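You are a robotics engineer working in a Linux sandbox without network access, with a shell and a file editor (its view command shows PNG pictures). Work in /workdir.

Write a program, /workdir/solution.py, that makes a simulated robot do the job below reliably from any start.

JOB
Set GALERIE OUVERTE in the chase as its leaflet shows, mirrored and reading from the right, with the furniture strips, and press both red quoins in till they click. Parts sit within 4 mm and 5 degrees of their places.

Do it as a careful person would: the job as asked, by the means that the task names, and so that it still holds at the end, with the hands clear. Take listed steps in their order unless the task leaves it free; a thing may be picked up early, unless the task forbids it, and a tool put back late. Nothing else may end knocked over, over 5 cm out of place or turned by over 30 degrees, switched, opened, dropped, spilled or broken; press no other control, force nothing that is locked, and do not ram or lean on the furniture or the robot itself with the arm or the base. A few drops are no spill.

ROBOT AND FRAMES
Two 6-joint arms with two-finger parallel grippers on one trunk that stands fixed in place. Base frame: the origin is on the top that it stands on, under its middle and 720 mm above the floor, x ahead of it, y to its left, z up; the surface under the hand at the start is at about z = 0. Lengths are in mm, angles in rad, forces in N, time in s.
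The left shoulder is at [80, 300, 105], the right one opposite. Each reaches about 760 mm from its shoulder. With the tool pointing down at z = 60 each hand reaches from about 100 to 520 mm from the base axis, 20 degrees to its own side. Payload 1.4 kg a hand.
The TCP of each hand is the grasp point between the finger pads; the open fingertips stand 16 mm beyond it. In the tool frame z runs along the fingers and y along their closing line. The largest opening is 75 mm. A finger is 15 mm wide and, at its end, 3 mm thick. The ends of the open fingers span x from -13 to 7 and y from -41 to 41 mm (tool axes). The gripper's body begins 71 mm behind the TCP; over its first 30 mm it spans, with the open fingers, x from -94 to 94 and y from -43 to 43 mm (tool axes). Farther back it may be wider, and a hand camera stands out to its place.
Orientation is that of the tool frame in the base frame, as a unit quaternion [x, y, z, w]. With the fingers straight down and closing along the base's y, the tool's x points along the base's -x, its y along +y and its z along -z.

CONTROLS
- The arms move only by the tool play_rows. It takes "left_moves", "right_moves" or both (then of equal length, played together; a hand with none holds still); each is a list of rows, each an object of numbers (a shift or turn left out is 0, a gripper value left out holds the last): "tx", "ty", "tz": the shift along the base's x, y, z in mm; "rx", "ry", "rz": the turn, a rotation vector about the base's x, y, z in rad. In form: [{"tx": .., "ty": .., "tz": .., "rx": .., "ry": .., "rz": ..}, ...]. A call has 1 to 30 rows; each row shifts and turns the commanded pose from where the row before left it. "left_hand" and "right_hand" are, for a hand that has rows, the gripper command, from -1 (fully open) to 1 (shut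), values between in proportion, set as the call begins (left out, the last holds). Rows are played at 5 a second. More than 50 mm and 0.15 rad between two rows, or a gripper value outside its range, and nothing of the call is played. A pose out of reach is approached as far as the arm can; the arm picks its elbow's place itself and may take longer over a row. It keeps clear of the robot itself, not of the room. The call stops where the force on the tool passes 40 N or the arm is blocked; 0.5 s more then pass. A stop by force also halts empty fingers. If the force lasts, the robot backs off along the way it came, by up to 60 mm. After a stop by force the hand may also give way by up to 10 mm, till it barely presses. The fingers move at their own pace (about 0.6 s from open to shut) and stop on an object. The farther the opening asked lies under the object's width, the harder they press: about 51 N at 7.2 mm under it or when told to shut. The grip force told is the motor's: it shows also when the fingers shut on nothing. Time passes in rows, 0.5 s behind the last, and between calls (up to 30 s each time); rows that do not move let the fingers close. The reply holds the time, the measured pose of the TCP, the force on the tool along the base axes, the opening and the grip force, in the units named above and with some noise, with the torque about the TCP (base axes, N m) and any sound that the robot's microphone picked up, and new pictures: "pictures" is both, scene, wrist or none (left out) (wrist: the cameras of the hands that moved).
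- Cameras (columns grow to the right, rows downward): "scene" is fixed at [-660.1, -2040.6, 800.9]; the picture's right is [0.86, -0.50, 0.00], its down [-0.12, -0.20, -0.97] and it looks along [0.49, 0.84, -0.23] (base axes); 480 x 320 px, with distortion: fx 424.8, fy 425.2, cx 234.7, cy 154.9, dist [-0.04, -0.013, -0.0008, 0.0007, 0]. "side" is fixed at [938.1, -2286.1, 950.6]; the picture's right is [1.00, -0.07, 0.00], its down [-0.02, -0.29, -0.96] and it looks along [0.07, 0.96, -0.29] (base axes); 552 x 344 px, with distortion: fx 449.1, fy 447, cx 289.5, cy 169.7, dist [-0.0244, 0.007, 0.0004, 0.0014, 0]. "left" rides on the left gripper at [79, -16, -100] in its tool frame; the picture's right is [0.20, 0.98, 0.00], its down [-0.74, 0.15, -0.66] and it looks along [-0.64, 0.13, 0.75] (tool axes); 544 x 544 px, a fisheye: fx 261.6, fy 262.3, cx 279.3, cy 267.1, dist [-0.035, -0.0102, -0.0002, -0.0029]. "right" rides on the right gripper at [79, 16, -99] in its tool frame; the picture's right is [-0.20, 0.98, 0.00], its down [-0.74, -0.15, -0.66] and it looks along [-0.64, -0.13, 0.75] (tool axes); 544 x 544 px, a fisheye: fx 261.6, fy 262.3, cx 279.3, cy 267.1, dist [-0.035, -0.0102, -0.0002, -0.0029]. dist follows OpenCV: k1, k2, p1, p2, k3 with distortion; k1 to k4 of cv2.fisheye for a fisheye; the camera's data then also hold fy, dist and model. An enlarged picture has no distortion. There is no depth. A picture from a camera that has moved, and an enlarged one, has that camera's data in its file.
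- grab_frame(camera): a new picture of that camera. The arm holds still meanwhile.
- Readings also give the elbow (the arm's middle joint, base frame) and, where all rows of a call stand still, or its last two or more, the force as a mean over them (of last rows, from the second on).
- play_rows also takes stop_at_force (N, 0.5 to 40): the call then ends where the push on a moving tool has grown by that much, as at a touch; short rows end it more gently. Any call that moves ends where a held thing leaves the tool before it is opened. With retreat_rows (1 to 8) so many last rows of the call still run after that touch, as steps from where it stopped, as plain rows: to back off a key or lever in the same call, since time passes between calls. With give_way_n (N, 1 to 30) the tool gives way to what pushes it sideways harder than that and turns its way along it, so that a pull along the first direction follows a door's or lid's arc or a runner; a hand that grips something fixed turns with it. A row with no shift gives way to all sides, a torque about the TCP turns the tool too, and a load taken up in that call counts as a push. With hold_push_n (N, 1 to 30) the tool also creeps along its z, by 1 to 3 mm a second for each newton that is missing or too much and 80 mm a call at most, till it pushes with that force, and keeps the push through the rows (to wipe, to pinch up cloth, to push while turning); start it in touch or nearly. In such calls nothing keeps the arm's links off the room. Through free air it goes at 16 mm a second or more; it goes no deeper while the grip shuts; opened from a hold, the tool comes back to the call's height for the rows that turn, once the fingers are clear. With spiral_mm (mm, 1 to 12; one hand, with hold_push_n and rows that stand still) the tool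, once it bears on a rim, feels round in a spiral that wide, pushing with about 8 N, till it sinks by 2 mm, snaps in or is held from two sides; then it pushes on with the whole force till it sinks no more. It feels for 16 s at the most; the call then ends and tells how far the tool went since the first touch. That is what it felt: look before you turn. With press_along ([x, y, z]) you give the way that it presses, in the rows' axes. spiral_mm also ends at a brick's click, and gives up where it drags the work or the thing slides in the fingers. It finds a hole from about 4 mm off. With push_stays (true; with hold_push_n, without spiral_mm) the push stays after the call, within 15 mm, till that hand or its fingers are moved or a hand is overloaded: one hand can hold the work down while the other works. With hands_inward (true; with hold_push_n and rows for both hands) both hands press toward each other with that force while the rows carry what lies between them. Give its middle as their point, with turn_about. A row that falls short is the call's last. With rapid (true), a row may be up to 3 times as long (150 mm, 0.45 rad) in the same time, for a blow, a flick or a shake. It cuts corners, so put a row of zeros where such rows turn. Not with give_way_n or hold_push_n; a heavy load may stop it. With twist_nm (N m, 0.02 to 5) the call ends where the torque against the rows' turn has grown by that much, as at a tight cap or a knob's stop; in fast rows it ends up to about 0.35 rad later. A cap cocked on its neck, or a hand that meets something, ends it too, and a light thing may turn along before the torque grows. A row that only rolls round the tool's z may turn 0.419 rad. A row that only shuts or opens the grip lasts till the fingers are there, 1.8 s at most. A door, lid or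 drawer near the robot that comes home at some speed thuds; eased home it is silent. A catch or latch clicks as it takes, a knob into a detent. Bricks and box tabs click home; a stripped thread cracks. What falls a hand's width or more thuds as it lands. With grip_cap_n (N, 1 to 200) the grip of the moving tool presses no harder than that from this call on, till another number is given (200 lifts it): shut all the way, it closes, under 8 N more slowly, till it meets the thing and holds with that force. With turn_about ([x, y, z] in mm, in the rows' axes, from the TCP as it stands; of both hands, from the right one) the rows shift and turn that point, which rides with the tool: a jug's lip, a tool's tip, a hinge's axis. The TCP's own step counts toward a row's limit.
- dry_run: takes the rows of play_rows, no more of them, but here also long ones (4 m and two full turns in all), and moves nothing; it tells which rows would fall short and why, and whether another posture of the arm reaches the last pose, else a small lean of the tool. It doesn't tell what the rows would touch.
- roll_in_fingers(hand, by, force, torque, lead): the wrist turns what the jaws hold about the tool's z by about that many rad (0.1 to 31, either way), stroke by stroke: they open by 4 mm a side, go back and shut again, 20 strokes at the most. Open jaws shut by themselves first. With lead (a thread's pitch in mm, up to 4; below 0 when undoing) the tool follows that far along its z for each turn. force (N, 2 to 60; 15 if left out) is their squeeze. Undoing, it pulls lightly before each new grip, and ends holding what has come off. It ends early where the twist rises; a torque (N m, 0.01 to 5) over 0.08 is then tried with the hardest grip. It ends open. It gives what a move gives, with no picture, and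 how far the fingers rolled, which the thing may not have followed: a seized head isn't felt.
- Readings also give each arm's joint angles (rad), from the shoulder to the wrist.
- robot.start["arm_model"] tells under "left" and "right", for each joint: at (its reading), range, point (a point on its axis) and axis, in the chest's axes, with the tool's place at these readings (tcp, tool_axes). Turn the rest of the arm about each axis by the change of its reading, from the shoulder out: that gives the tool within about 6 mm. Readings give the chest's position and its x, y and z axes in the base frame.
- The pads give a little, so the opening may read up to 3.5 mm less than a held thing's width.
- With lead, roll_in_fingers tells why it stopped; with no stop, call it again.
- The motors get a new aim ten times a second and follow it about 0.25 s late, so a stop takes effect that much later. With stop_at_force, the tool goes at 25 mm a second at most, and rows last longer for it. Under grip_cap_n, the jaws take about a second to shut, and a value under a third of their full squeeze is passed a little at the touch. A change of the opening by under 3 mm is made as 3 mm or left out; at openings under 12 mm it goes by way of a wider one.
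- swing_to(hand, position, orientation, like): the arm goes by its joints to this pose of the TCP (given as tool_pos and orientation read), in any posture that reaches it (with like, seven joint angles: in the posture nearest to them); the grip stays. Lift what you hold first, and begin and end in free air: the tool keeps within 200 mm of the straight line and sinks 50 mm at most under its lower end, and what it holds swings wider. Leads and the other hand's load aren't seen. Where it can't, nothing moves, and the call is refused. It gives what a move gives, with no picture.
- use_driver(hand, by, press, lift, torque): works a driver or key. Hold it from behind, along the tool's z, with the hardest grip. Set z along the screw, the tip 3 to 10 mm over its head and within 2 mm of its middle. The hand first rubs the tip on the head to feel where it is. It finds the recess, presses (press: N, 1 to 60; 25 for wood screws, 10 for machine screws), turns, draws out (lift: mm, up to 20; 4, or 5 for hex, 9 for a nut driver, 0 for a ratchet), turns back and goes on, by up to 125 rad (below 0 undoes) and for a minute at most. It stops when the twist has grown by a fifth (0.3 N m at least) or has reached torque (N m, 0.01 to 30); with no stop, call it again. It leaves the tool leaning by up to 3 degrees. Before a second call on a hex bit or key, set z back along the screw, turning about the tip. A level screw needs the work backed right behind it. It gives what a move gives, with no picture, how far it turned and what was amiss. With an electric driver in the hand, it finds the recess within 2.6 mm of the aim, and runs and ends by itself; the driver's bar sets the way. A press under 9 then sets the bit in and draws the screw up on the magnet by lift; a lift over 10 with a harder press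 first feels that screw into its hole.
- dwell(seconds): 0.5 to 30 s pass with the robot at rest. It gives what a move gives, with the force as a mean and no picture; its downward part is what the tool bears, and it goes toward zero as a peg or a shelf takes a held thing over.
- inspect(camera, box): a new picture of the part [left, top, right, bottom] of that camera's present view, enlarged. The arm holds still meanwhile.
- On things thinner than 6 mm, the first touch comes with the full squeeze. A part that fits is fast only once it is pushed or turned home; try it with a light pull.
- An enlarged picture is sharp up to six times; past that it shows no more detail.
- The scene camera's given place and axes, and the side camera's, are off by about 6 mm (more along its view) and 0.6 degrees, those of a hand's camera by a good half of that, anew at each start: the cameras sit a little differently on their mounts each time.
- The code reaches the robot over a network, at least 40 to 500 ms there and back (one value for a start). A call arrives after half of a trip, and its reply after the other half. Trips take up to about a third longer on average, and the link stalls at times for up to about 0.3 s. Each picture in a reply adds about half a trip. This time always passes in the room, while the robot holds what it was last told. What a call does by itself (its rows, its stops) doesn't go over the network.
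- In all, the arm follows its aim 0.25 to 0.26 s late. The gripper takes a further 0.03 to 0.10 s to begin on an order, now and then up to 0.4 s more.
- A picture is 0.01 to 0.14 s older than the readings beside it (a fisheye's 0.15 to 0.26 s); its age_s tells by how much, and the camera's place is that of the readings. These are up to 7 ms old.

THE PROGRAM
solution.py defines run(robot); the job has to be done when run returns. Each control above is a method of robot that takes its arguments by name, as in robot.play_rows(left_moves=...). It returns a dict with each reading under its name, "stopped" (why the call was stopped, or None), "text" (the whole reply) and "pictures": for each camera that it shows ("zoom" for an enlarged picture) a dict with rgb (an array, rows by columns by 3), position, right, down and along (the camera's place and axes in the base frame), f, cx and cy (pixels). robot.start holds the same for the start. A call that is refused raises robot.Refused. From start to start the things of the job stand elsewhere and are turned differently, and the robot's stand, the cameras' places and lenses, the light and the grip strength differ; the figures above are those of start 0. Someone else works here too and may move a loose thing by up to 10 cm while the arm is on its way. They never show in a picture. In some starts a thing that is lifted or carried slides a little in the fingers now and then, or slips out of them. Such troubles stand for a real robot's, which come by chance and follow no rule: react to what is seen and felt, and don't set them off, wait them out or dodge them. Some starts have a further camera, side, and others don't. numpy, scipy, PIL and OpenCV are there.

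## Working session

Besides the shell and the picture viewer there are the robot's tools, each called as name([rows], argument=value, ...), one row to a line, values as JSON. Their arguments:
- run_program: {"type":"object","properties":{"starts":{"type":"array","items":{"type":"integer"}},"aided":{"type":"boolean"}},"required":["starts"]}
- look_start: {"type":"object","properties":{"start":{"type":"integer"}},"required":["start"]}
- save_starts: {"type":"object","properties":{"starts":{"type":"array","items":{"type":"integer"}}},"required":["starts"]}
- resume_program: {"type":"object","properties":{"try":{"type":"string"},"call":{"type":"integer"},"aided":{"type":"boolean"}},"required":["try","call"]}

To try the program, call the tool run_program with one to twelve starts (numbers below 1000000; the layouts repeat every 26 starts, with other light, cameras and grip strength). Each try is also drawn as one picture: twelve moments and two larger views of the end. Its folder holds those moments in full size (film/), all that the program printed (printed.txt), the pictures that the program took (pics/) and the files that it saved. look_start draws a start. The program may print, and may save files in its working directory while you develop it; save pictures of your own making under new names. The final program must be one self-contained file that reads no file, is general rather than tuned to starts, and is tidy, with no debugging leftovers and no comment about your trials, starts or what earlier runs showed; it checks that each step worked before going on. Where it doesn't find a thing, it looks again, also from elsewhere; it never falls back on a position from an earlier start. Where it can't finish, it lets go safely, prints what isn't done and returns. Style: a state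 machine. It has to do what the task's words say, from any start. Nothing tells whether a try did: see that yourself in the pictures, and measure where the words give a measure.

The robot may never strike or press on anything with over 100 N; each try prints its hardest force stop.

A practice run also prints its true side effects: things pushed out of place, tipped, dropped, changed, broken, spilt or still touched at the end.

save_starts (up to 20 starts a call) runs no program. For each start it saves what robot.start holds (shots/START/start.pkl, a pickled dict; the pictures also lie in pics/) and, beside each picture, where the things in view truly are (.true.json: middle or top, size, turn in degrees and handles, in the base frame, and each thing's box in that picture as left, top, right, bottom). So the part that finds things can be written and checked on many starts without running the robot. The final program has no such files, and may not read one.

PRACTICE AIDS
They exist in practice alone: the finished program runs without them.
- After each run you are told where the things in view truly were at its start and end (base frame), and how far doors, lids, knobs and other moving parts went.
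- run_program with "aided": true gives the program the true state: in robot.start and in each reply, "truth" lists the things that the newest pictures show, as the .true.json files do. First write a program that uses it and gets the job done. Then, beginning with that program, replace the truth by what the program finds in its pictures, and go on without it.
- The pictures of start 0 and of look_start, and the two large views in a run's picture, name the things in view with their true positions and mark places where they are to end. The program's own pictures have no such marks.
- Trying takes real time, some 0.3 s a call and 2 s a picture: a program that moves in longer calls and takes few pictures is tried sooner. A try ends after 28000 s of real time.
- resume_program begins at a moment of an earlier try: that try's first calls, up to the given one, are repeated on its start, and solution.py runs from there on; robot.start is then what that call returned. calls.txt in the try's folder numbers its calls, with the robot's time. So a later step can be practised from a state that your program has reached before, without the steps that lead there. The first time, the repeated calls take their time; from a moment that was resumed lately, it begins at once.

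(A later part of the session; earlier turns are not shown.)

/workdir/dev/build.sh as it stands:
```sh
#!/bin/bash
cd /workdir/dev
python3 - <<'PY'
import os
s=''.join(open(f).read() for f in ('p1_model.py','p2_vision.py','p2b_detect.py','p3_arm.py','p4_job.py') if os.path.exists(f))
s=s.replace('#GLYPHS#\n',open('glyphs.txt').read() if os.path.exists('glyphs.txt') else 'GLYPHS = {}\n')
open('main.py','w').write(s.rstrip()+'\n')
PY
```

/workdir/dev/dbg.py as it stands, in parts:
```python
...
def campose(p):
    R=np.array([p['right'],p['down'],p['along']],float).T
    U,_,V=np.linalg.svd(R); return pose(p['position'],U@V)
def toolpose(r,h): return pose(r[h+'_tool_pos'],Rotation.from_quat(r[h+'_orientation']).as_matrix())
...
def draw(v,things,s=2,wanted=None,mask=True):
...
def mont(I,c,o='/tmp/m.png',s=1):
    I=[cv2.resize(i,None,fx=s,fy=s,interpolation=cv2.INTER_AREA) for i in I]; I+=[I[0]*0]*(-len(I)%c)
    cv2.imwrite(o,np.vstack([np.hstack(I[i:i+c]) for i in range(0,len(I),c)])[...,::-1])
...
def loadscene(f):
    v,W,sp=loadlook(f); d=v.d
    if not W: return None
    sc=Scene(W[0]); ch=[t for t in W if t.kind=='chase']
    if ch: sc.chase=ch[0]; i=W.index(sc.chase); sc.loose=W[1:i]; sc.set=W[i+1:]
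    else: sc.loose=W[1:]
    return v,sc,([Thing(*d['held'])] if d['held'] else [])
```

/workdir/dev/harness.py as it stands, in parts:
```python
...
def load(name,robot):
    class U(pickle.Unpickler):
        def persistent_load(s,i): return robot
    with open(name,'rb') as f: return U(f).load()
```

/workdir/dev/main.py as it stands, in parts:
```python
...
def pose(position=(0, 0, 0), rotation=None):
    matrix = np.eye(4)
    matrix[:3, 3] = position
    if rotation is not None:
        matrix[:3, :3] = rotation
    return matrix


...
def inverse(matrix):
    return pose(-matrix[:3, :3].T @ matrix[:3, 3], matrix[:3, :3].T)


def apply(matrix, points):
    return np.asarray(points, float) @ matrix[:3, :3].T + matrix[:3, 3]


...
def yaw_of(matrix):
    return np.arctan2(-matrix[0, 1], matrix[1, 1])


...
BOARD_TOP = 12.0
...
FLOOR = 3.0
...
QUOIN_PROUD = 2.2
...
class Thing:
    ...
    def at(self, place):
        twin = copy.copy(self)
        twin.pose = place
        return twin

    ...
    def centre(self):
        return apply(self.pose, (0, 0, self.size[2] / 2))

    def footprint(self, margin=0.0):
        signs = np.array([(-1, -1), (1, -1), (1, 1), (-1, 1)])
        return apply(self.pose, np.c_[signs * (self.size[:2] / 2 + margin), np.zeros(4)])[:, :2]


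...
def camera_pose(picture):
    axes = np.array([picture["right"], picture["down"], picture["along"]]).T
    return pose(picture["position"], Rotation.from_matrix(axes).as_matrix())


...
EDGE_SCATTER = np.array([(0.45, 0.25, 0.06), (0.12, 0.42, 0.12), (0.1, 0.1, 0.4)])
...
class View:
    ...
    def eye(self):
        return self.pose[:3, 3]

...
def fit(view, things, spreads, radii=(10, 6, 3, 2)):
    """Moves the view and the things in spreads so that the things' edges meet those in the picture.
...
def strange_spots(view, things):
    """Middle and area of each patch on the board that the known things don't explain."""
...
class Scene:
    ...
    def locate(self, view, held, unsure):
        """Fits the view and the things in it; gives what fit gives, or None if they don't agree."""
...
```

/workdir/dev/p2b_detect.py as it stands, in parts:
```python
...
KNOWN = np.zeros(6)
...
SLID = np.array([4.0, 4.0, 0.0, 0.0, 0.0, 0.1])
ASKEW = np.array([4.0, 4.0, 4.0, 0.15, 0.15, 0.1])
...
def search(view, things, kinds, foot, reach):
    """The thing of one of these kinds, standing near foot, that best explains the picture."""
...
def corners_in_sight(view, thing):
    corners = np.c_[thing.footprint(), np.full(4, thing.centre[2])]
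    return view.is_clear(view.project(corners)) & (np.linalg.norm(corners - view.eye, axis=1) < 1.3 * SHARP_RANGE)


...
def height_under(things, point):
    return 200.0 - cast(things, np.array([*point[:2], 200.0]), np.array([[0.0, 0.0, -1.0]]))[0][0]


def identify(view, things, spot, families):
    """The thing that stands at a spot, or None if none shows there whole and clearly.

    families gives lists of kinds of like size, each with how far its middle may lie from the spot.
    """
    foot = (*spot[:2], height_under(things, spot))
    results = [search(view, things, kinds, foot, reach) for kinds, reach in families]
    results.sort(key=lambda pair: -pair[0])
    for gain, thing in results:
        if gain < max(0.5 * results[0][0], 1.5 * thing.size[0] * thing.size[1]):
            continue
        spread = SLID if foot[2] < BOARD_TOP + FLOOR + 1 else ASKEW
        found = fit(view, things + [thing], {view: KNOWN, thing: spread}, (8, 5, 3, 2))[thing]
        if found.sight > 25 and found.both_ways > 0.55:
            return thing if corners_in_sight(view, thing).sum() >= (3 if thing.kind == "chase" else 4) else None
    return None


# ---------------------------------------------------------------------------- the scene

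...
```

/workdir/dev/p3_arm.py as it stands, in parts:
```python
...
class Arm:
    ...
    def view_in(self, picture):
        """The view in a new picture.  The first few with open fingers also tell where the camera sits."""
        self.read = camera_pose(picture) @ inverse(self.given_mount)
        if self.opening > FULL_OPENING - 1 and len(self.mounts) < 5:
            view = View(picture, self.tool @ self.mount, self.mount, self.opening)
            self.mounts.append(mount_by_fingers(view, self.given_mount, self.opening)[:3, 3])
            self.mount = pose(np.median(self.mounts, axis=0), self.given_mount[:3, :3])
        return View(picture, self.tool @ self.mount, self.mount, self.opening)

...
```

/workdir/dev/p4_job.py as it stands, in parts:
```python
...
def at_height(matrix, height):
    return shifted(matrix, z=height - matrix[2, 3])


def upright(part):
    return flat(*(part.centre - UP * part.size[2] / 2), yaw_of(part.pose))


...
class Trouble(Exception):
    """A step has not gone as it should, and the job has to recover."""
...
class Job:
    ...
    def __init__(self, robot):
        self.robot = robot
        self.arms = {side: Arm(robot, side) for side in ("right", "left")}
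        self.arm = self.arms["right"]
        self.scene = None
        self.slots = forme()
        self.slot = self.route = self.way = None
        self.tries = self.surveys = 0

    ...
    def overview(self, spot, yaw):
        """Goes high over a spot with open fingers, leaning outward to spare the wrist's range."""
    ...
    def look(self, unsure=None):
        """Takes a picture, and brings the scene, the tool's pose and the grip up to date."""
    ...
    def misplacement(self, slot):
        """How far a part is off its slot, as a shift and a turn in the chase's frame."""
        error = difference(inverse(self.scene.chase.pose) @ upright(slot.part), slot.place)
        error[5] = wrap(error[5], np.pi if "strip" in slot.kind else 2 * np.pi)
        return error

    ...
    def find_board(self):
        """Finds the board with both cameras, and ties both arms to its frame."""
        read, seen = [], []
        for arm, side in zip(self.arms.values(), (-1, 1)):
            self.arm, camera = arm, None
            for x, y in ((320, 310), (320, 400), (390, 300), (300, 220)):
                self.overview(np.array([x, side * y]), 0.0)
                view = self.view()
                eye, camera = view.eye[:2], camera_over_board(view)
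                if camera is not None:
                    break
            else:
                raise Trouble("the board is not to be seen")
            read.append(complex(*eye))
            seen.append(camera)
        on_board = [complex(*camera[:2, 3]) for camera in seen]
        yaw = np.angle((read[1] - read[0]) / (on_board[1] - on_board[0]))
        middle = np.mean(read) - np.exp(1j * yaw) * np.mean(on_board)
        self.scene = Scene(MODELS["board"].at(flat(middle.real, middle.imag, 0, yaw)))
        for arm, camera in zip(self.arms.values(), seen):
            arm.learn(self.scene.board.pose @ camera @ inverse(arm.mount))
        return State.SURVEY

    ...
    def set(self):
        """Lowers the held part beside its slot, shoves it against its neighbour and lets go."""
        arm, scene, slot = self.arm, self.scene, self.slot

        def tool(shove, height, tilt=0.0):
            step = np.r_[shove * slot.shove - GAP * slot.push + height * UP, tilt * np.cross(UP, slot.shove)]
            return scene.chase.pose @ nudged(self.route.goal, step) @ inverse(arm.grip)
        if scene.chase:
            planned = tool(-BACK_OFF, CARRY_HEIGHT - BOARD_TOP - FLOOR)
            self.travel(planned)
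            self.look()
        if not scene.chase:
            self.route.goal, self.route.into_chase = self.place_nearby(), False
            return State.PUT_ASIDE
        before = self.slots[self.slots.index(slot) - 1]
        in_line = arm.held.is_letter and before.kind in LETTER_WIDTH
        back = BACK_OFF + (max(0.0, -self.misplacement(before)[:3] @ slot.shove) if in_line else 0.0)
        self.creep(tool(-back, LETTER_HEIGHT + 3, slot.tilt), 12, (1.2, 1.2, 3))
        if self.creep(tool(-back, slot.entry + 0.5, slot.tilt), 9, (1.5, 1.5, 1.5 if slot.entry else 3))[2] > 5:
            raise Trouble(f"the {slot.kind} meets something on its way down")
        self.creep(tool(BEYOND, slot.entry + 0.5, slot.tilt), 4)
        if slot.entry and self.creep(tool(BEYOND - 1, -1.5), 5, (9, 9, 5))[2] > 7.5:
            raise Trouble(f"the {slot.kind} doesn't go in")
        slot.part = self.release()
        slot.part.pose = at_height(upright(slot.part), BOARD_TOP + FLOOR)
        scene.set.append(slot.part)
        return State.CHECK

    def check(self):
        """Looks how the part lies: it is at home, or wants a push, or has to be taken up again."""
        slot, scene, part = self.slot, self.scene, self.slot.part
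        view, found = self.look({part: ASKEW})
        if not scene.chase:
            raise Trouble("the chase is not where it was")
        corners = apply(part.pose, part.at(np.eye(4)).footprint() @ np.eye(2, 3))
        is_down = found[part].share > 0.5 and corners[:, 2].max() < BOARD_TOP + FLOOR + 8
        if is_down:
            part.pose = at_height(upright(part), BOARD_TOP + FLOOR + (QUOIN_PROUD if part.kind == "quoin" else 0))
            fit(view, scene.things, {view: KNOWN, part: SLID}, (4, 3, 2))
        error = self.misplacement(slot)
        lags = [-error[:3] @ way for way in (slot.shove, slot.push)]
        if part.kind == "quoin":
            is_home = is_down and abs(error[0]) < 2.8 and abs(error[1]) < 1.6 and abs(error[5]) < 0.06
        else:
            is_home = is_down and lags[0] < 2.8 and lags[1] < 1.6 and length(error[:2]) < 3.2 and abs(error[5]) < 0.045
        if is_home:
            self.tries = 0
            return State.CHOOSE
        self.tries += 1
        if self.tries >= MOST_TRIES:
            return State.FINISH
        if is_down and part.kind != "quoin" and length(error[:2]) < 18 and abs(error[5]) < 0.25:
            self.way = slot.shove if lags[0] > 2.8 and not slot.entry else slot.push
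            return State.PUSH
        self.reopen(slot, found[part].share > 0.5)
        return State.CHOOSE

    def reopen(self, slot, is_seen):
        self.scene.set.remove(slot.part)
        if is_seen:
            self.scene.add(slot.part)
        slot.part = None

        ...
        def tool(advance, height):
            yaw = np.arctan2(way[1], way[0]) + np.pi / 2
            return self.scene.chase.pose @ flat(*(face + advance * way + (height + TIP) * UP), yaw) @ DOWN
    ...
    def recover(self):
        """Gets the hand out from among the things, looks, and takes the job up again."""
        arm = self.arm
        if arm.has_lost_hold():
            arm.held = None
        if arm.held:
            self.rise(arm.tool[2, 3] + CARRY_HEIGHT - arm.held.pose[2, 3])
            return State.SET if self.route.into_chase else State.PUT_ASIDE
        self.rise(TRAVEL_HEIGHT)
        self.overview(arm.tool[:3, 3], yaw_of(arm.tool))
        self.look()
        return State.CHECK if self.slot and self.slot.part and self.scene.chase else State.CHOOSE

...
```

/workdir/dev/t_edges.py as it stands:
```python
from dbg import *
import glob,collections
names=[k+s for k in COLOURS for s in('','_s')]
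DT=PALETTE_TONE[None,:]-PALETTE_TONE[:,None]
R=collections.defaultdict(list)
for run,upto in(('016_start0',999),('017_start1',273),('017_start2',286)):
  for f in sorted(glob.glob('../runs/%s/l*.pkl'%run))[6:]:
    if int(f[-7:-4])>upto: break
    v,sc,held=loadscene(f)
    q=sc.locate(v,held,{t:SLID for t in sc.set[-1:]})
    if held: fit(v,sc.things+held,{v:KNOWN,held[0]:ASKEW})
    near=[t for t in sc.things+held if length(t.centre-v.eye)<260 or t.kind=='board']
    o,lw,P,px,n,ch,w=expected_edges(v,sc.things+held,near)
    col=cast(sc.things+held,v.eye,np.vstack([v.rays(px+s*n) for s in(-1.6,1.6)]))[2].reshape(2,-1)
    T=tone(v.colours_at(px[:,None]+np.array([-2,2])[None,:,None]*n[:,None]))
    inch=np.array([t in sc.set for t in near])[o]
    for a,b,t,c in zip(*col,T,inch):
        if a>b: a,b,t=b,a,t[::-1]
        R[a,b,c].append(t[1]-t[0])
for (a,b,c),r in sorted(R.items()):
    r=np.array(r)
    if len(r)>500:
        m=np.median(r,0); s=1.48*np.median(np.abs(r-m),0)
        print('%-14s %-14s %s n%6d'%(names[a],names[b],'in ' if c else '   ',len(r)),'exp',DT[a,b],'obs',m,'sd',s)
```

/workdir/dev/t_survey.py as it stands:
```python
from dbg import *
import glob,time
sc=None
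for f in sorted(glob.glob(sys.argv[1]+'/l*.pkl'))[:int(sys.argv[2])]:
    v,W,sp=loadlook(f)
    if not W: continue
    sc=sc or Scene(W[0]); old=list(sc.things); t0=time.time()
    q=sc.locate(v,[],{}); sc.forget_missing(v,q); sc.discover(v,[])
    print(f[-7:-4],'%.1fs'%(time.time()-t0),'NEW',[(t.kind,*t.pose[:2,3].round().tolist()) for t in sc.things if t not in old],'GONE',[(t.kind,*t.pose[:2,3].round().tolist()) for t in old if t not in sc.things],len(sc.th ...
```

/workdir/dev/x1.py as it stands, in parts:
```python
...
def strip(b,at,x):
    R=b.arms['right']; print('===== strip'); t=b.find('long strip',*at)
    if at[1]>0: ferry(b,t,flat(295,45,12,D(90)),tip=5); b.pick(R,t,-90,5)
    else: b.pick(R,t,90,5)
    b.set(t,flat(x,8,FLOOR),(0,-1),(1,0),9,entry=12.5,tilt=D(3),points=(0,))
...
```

```bash
cd /workdir/dev && cat > t_m.py <<'EOF'
from dbg import *
for run in('008_start0','009_start0'):
    L=pickle.load(open('../runs/%s/log.pkl'%run,'rb'))
    for e in L:
        if isinstance(e,dict) and e.get('r',{}).get('pictures') and 'last' in e:
            k,p=list(e['r']['pictures'].items())[0]
            if k not in('left','right'): continue
            h=e['hand']; T=toolpose(e['last'],h); m=inverse(T)@campose(p)
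            print(run,k,h,'yaw %.0f'%np.degrees(yaw_of(T)),T[:3,3].round(),m[:3,3],Rotation.from_matrix(m[:3,:3]).as_rotvec()*57.3, [k for k in e['r'] if 'tool_pos' in k])
EOF
python3 t_m.py | head -40
```

```text
008_start0 right right yaw 90 [ 330. -114.   92.] [ 78.96  15.28 -99.32] [-29.52 -36.37  96.91] []
008_start0 right right yaw 90 [ 337. -114.   91.] [ 78.72  15.04 -99.56] [-29.5  -36.27  96.79] []
008_start0 right right yaw 90 [ 325. -115.   89.] [ 78.32  14.92 -99.25] [-29.48 -36.22  96.76] []
008_start0 right right yaw 90 [ 328. -115.   90.] [ 78.5   15.2  -99.65] [-29.4  -36.32  96.81] []
008_start0 right right yaw 90 [ 330. -107.   90.] [ 78.52  14.84 -99.56] [-29.55 -36.27  96.74] []
008_start0 right right yaw 90 [ 329. -119.   89.] [ 78.32  15.23 -99.65] [-29.48 -36.26  96.79] []
008_start0 right right yaw 90 [ 329. -116.   90.] [ 78.6   14.88 -99.56] [-29.54 -36.23  96.88] []
008_start0 right right yaw 90 [ 331. -114.   97.] [ 78.54  15.19 -99.72] [-29.51 -36.3   96.85] []
008_start0 right right yaw 90 [ 330. -114.   86.] [ 78.94  15.29 -99.42] [-29.52 -36.33  96.79] []
008_start0 right right yaw 90 [ 331. -114.   90.] [ 78.11  15.46 -99.62] [-29.54 -36.23  96.66] []
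008_start0 right right yaw 0 [ 330. -112.  127.] [ 77.5   16.56 -99.42] [-29.69 -36.26  96.87] []
008_start0 right right yaw -0 [ 299. -180.   98.] [ 77.63  17.05 -99.61] [-29.59 -36.23  96.77] []
008_start0 right right yaw 0 [301. -40. 100.] [ 77.57  16.85 -99.16] [-29.61 -36.17  96.89] []
008_start0 right right yaw -0 [ 359. -114.   72.] [ 77.63  16.64 -99.78] [-29.5  -36.21  96.84] []
008_start0 right right yaw 45 [ 299. -115.   68.] [ 77.6   15.45 -99.5 ] [-29.59 -36.33  96.76] []
008_start0 right right yaw 90 [ 338. -190.   68.] [ 78.74  14.7  -99.44] [-29.41 -36.19  96.81] []
008_start0 right right yaw 90 [ 340. -115.   69.] [ 78.39  15.34 -99.59] [-29.37 -36.3   96.81] []
008_start0 right right yaw 90 [337. -30.  69.] [ 78.22  15.04 -99.41] [-29.45 -36.24  96.78] []
008_start0 right right yaw 90 [269. -32.  68.] [ 78.6   15.09 -99.46] [-29.44 -36.29  96.86] []
008_start0 right right yaw 90 [ 267. -110.   68.] [ 78.88  15.03 -99.36] [-29.52 -36.33  96.79] []
008_start0 right right yaw 90 [ 267. -190.   71.] [ 78.54  15.19 -99.49] [-29.4  -36.31  96.85] []
008_start0 right right yaw 90 [ 272. -249.   90.] [ 78.3   15.   -99.55] [-29.4  -36.33  96.84] []
008_start0 right right yaw 90 [ 301. -302.  110.] [ 78.26  15.4  -99.61] [-29.43 -36.31  96.84] []
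008_start0 right right yaw 90 [ 299. -115.  150.] [ 78.7   15.24 -99.49] [-29.5  -36.29  96.75] []
008_start0 right right yaw 1 [ 300. -112.  149.] [ 77.84  16.57 -99.3 ] [-29.54 -36.23  96.8 ] []
008_start0 right right yaw 90 [281.  -1.  91.] [ 78.25  15.44 -99.28] [-29.39 -36.31  96.63] []
008_start0 right right yaw 90 [282.  38.  90.] [ 78.6   14.67 -99.55] [-29.54 -36.31  96.76] []
008_start0 left left yaw -90 [301. 170.  88.] [  79.05  -16.06 -100.28] [-34.24 -28.03  74.75] []
009_start0 right right yaw -0 [ 255. -353.   79.] [ 78.    16.54 -99.27] [-29.64 -36.32  96.73] []
009_start0 right right yaw -0 [ 254. -412.   79.] [ 77.5   16.34 -99.68] [-29.61 -36.19  96.8 ] []
009_start0 right right yaw -0 [ 255. -294.   77.] [ 77.9   16.9  -99.37] [-29.56 -36.3   96.83] []
009_start0 right right yaw -0 [ 334. -292.   77.] [ 77.44  16.54 -99.58] [-29.5  -36.23  96.77] []
009_start0 right right yaw -0 [ 335. -353.   81.] [ 77.87  16.69 -99.54] [-29.58 -36.2   96.78] []
009_start0 right right yaw -0 [ 334. -415.   80.] [ 77.57  16.4  -99.25] [-29.57 -36.21  96.8 ] []
009_start0 right right yaw 0 [ 414. -295.   80.] [ 77.51  16.8  -99.49] [-29.55 -36.27  96.78] []
009_start0 right right yaw -0 [ 451. -309.   81.] [ 77.47  16.89 -99.37] [-29.57 -36.23  96.79] []
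009_start0 right right yaw -0 [ 451. -309.   81.] [ 77.47  16.89 -99.37] [-29.57 -36.24  96.79] []
009_start0 right right yaw -0 [ 410. -180.   96.] [ 78.2   16.7  -99.43] [-29.55 -36.29  96.8 ] []
009_start0 right right yaw 90 [ 410. -136.   98.] [ 78.56  15.18 -99.26] [-29.51 -36.31  96.87] []
009_start0 left left yaw -0 [410. 260.  81.] [  78.94  -15.82 -100.01] [-34.34 -27.92  74.66] []
```

```bash
cd /workdir/dev && python3 - <<'EOF'
s=open('p3_arm.py').read()
s=s.replace('''        self.read = camera_pose(picture) @ inverse(self.given_mount)
''','')
open('p3_arm.py','w').write(s)

s=open('p2b_detect.py').read()
old=s[s.index("def identify("):s.index("# ---------------------------------------------------------------------------- the scene")]
new='''def refine(view, things, thing):
    """Fits a thing as it stands, or else raised or leaning, if that suits the picture clearly better."""
    start, outcomes = thing.pose, []
    for spread, lift, handicap in ((SLID, 0, 0), (ASKEW, 0, 0.15), (ASKEW, 6, 0.15)):
        thing.pose = pose(lift * (view.eye - thing.centre) / (view.eye - thing.centre)[2]) @ start
        found = fit(view, things + [thing], {view: KNOWN, thing: spread}, (8, 5, 3, 2))[thing]
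        outcomes.append((found.share - handicap, found, thing.pose))
        if found.share > 0.75:
            break
    _, found, thing.pose = max(outcomes, key=lambda outcome: outcome[0])
    return found


def identify(view, things, spot, families):
    """The thing that stands at a spot, or None if none shows there whole and clearly.

    families gives lists of kinds of like size, each with how far its middle may lie from the spot.
    """
    foot = (*spot[:2], height_under(things, spot))
    results = [search(view, things, kinds, foot, reach) for kinds, reach in families]
    results.sort(key=lambda pair: -pair[0])
    for gain, thing in results:
        if gain < max(0.5 * results[0][0], 1.5 * thing.size[0] * thing.size[1]):
            continue
        found = refine(view, things, thing)
        if found.sight > 25 and found.both_ways > 0.55:
            return thing if corners_in_sight(view, thing).sum() >= (3 if thing.kind == "chase" else 4) else None
    return None


'''
s=s.replace(old,new)
open('p2b_detect.py','w').write(s)

s=open('p4_job.py').read()
old=s[s.index("    def check(self):"):s.index("        error = self.misplacement(slot)\n        lags")]
new='''    def check(self):
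        """Looks how the part lies: it is at home, or wants a push, or has to be taken up again."""
        slot, scene, part = self.slot, self.scene, self.slot.part
        view, found = self.look({part: SLID})
        if not scene.chase:
            raise Trouble("the chase is not where it was")
        is_seen = found[part].share > 0.6
        if not is_seen:
            others = [thing for thing in scene.things if thing is not part]
            _, match = search(view, others, [part.kind], (*part.centre[:2], BOARD_TOP + FLOOR), 15)
            is_seen = refine(view, others, match).share > 0.55
            if is_seen:
                part.pose = match.pose
        self.doubts = 0 if is_seen else self.doubts + 1
        if self.doubts % 3:
            raise Trouble(f"the {part.kind} doesn't show clearly")
        corners = apply(part.pose, part.at(np.eye(4)).footprint() @ np.eye(2, 3))
        is_down = is_seen and corners[:, 2].max() < BOARD_TOP + FLOOR + 8
        if is_down:
            part.pose = at_height(upright(part), BOARD_TOP + FLOOR + (QUOIN_PROUD if part.kind == "quoin" else 0))
            fit(view, scene.things, {view: KNOWN, part: SLID}, (4, 3, 2))
'''
s=s.replace(old,new)
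s=s.replace("self.reopen(slot, found[part].share > 0.5)","self.reopen(slot, is_seen)")
s=s.replace("self.tries = self.surveys = 0","self.tries = self.surveys = self.doubts = 0")
s=s.replace("slot.part.pose = at_height(upright(slot.part), BOARD_TOP + FLOOR)\n","slot.part.pose = at_height(upright(slot.part), BOARD_TOP + FLOOR + (QUOIN_PROUD if slot.kind == \"quoin\" else 0))\n")
s=s.replace("self.overview(arm.tool[:3, 3], yaw_of(arm.tool))","self.overview(arm.tool[:3, 3], (yaw_of(arm.tool), 0.0, 0.8)[self.doubts % 3])")
s=s.replace("((320, 310), (320, 400), (390, 300), (300, 220))","((320, 340), (320, 420), (390, 300), (260, 340), (380, 400), (300, 220))")
open('p4_job.py','w').write(s)
EOF
./build.sh; python3 t_survey.py ../runs/017_start2 14; cd ..
```

```text
007 17.3s NEW [('quoin', 472.0, -390.0), ('E', 321.0, -422.0), ('E', 400.0, -361.0), ('I', 240.0, -424.0), ('O', 319.0, -302.0), ('G', 239.0, -363.0), ('L', 320.0, -362.0), ('T', 238.0, -303.0)] GONE [] 9
009 5.4s NEW [] GONE [] 9
011 6.9s NEW [('long strip', 431.0, -149.0), ('R', 399.0, -300.0)] GONE [] 11
013 3.0s NEW [('long strip', 426.0, 81.0)] GONE [] 12
016 9.0s NEW [('E', 306.0, 298.0), ('V', 228.0, 297.0), ('U', 388.0, 235.0), ('R', 228.0, 233.0)] GONE [] 16
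018 4.1s NEW [('E', 387.0, 299.0), ('A', 308.0, 233.0)] GONE [] 18
020 3.2s NEW [] GONE [] 18
022 1.9s NEW [('chase', 295.0, -133.0)] GONE [] 19
025 1.5s NEW [('quoin', 470.0, -299.0)] GONE [] 20
027 0.2s NEW [] GONE [] 20
029 0.2s NEW [] GONE [] 20
031 0.2s NEW [] GONE [] 20
```

```bash
cd /workdir/dev && cat > t_c.py <<'EOF'
from dbg import *
I=[]
for c in (7,9,11,13):
    v,sc,held=loadscene('../runs/017_start2/l%03d.pkl'%c); sc.chase=None
    q=sc.locate(v,[],{})
    for spot,area in strange_spots(v,sc.things)[:1]:
        g,t=search(v,sc.things,['chase'],(*spot[:2],12),120); p=t.pose
        f=refine(v,sc.things,t)
        print(c,spot,area,g/168/234,p[:3,3],np.degrees(yaw_of(p)),f,t.pose[:3,3],np.degrees(yaw_of(t.pose)),corners_in_sight(v,t))
        I.append(draw(v,sc.things+[t],1))
mont(I,4,s=0.85)
EOF
python3 t_c.py
```

```text
7 [ 320.72 -169.71   22.  ] 23085.0 6.8736687 [ 294.75 -132.2    12.  ] 1.5000000000000508 Found(sight=np.float64(276.90518796692356), share=np.float64(0.9839175010994724), both_ways=np.float64(0.9675158823667923)) [ 295.12 -131.75   12.  ] 0.943612656370602 [ True  True False False]
9 [ 360.35 -207.33   22.  ] 4761.0 1.3836962 [ 296.88 -132.32   12.  ] 5.088887490341627e-14 Found(sight=np.float64(131.06780662509632), share=np.float64(0.9936913248751216), both_ways=np.float64(0.9866729821999756)) [ 296.84 -131.53   12.  ] 0.6877787368595444 [False  True False False]
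11 [ 333.05 -141.32   22.  ] 24012.0 7.1505117 [ 295.55 -129.78   12.  ] 5.088887490341627e-14 Found(sight=np.float64(293.7342346218153), share=np.float64(0.8263736603066959), both_ways=np.float64(0.5897261479462443)) [ 296.71 -130.95   12.  ] 0.8085345631121572 [False  True  True False]
13 [ 299.37 -126.55   22.  ] 41022.0 11.741443 [ 293.6  -129.43   12.  ] 1.5000000000000508 Found(sight=np.float64(551.8133095241137), share=np.float64(0.8850094293018216), both_ways=np.float64(0.827215261229786)) [ 295.34 -130.75   12.  ] 0.9135643856053498 [ True False  True False]
```

View /tmp/m.png

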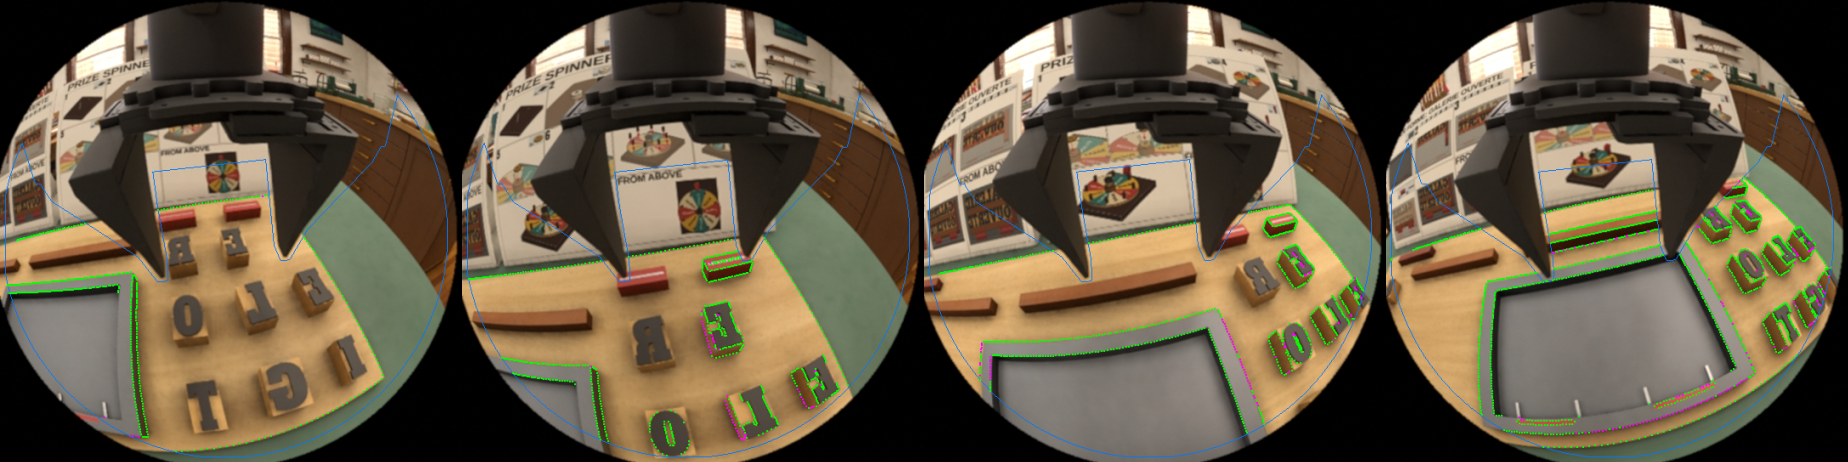

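```bash
cd /workdir/dev && sed -i 's/>= (3 if thing.kind == "chase" else 4)/>= (2 if thing.kind == "chase" else 4)/' p2b_detect.py && ./build.sh && cat > dig.sh <<'EOF'
#!/bin/bash
# digest of a run
for d in "$@"; do echo "=== $d"; f=/workdir/runs/$d/printed.txt
awk '/^== CHOOSE/{c=1} c' $f | grep -E "^[A-Z_]+:|NEW|GONE|!!|RESULT|== SURVEY|== RECOVER" | cut -c1-150 | head -40
python3 - $f <<'PY'
import sys,re
L=open(sys.argv[1]).read().split('\n'); out=[]; last=None; n=0
for l in L:
    if l.startswith('== CHECK'): k=l.split("('")[1].split("'")[0][:5]; n+=1
    if 'off slot' in l: last=[float(x) for x in re.findall(r'-?\d+\.?\d*',l)]
    if l.startswith('== CHOOSE') and last: out.append('%s(%.1f,%.1f,%.0f)%s'%(k,last[0],last[1],last[5],'' if n<3 else 'x%d'%n)); last=None; n=0
print(' '.join(out))
big=[l.strip()[:80] for l in L if l.startswith('     held') and max(abs(float(x)) for x in re.findall(r'-?\d+\.?\d*',l.split('] [')[1]))>3]
print('big grip changes:',big)
PY
done
EOF
chmod +x dig.sh
```

```text
(no output)
```

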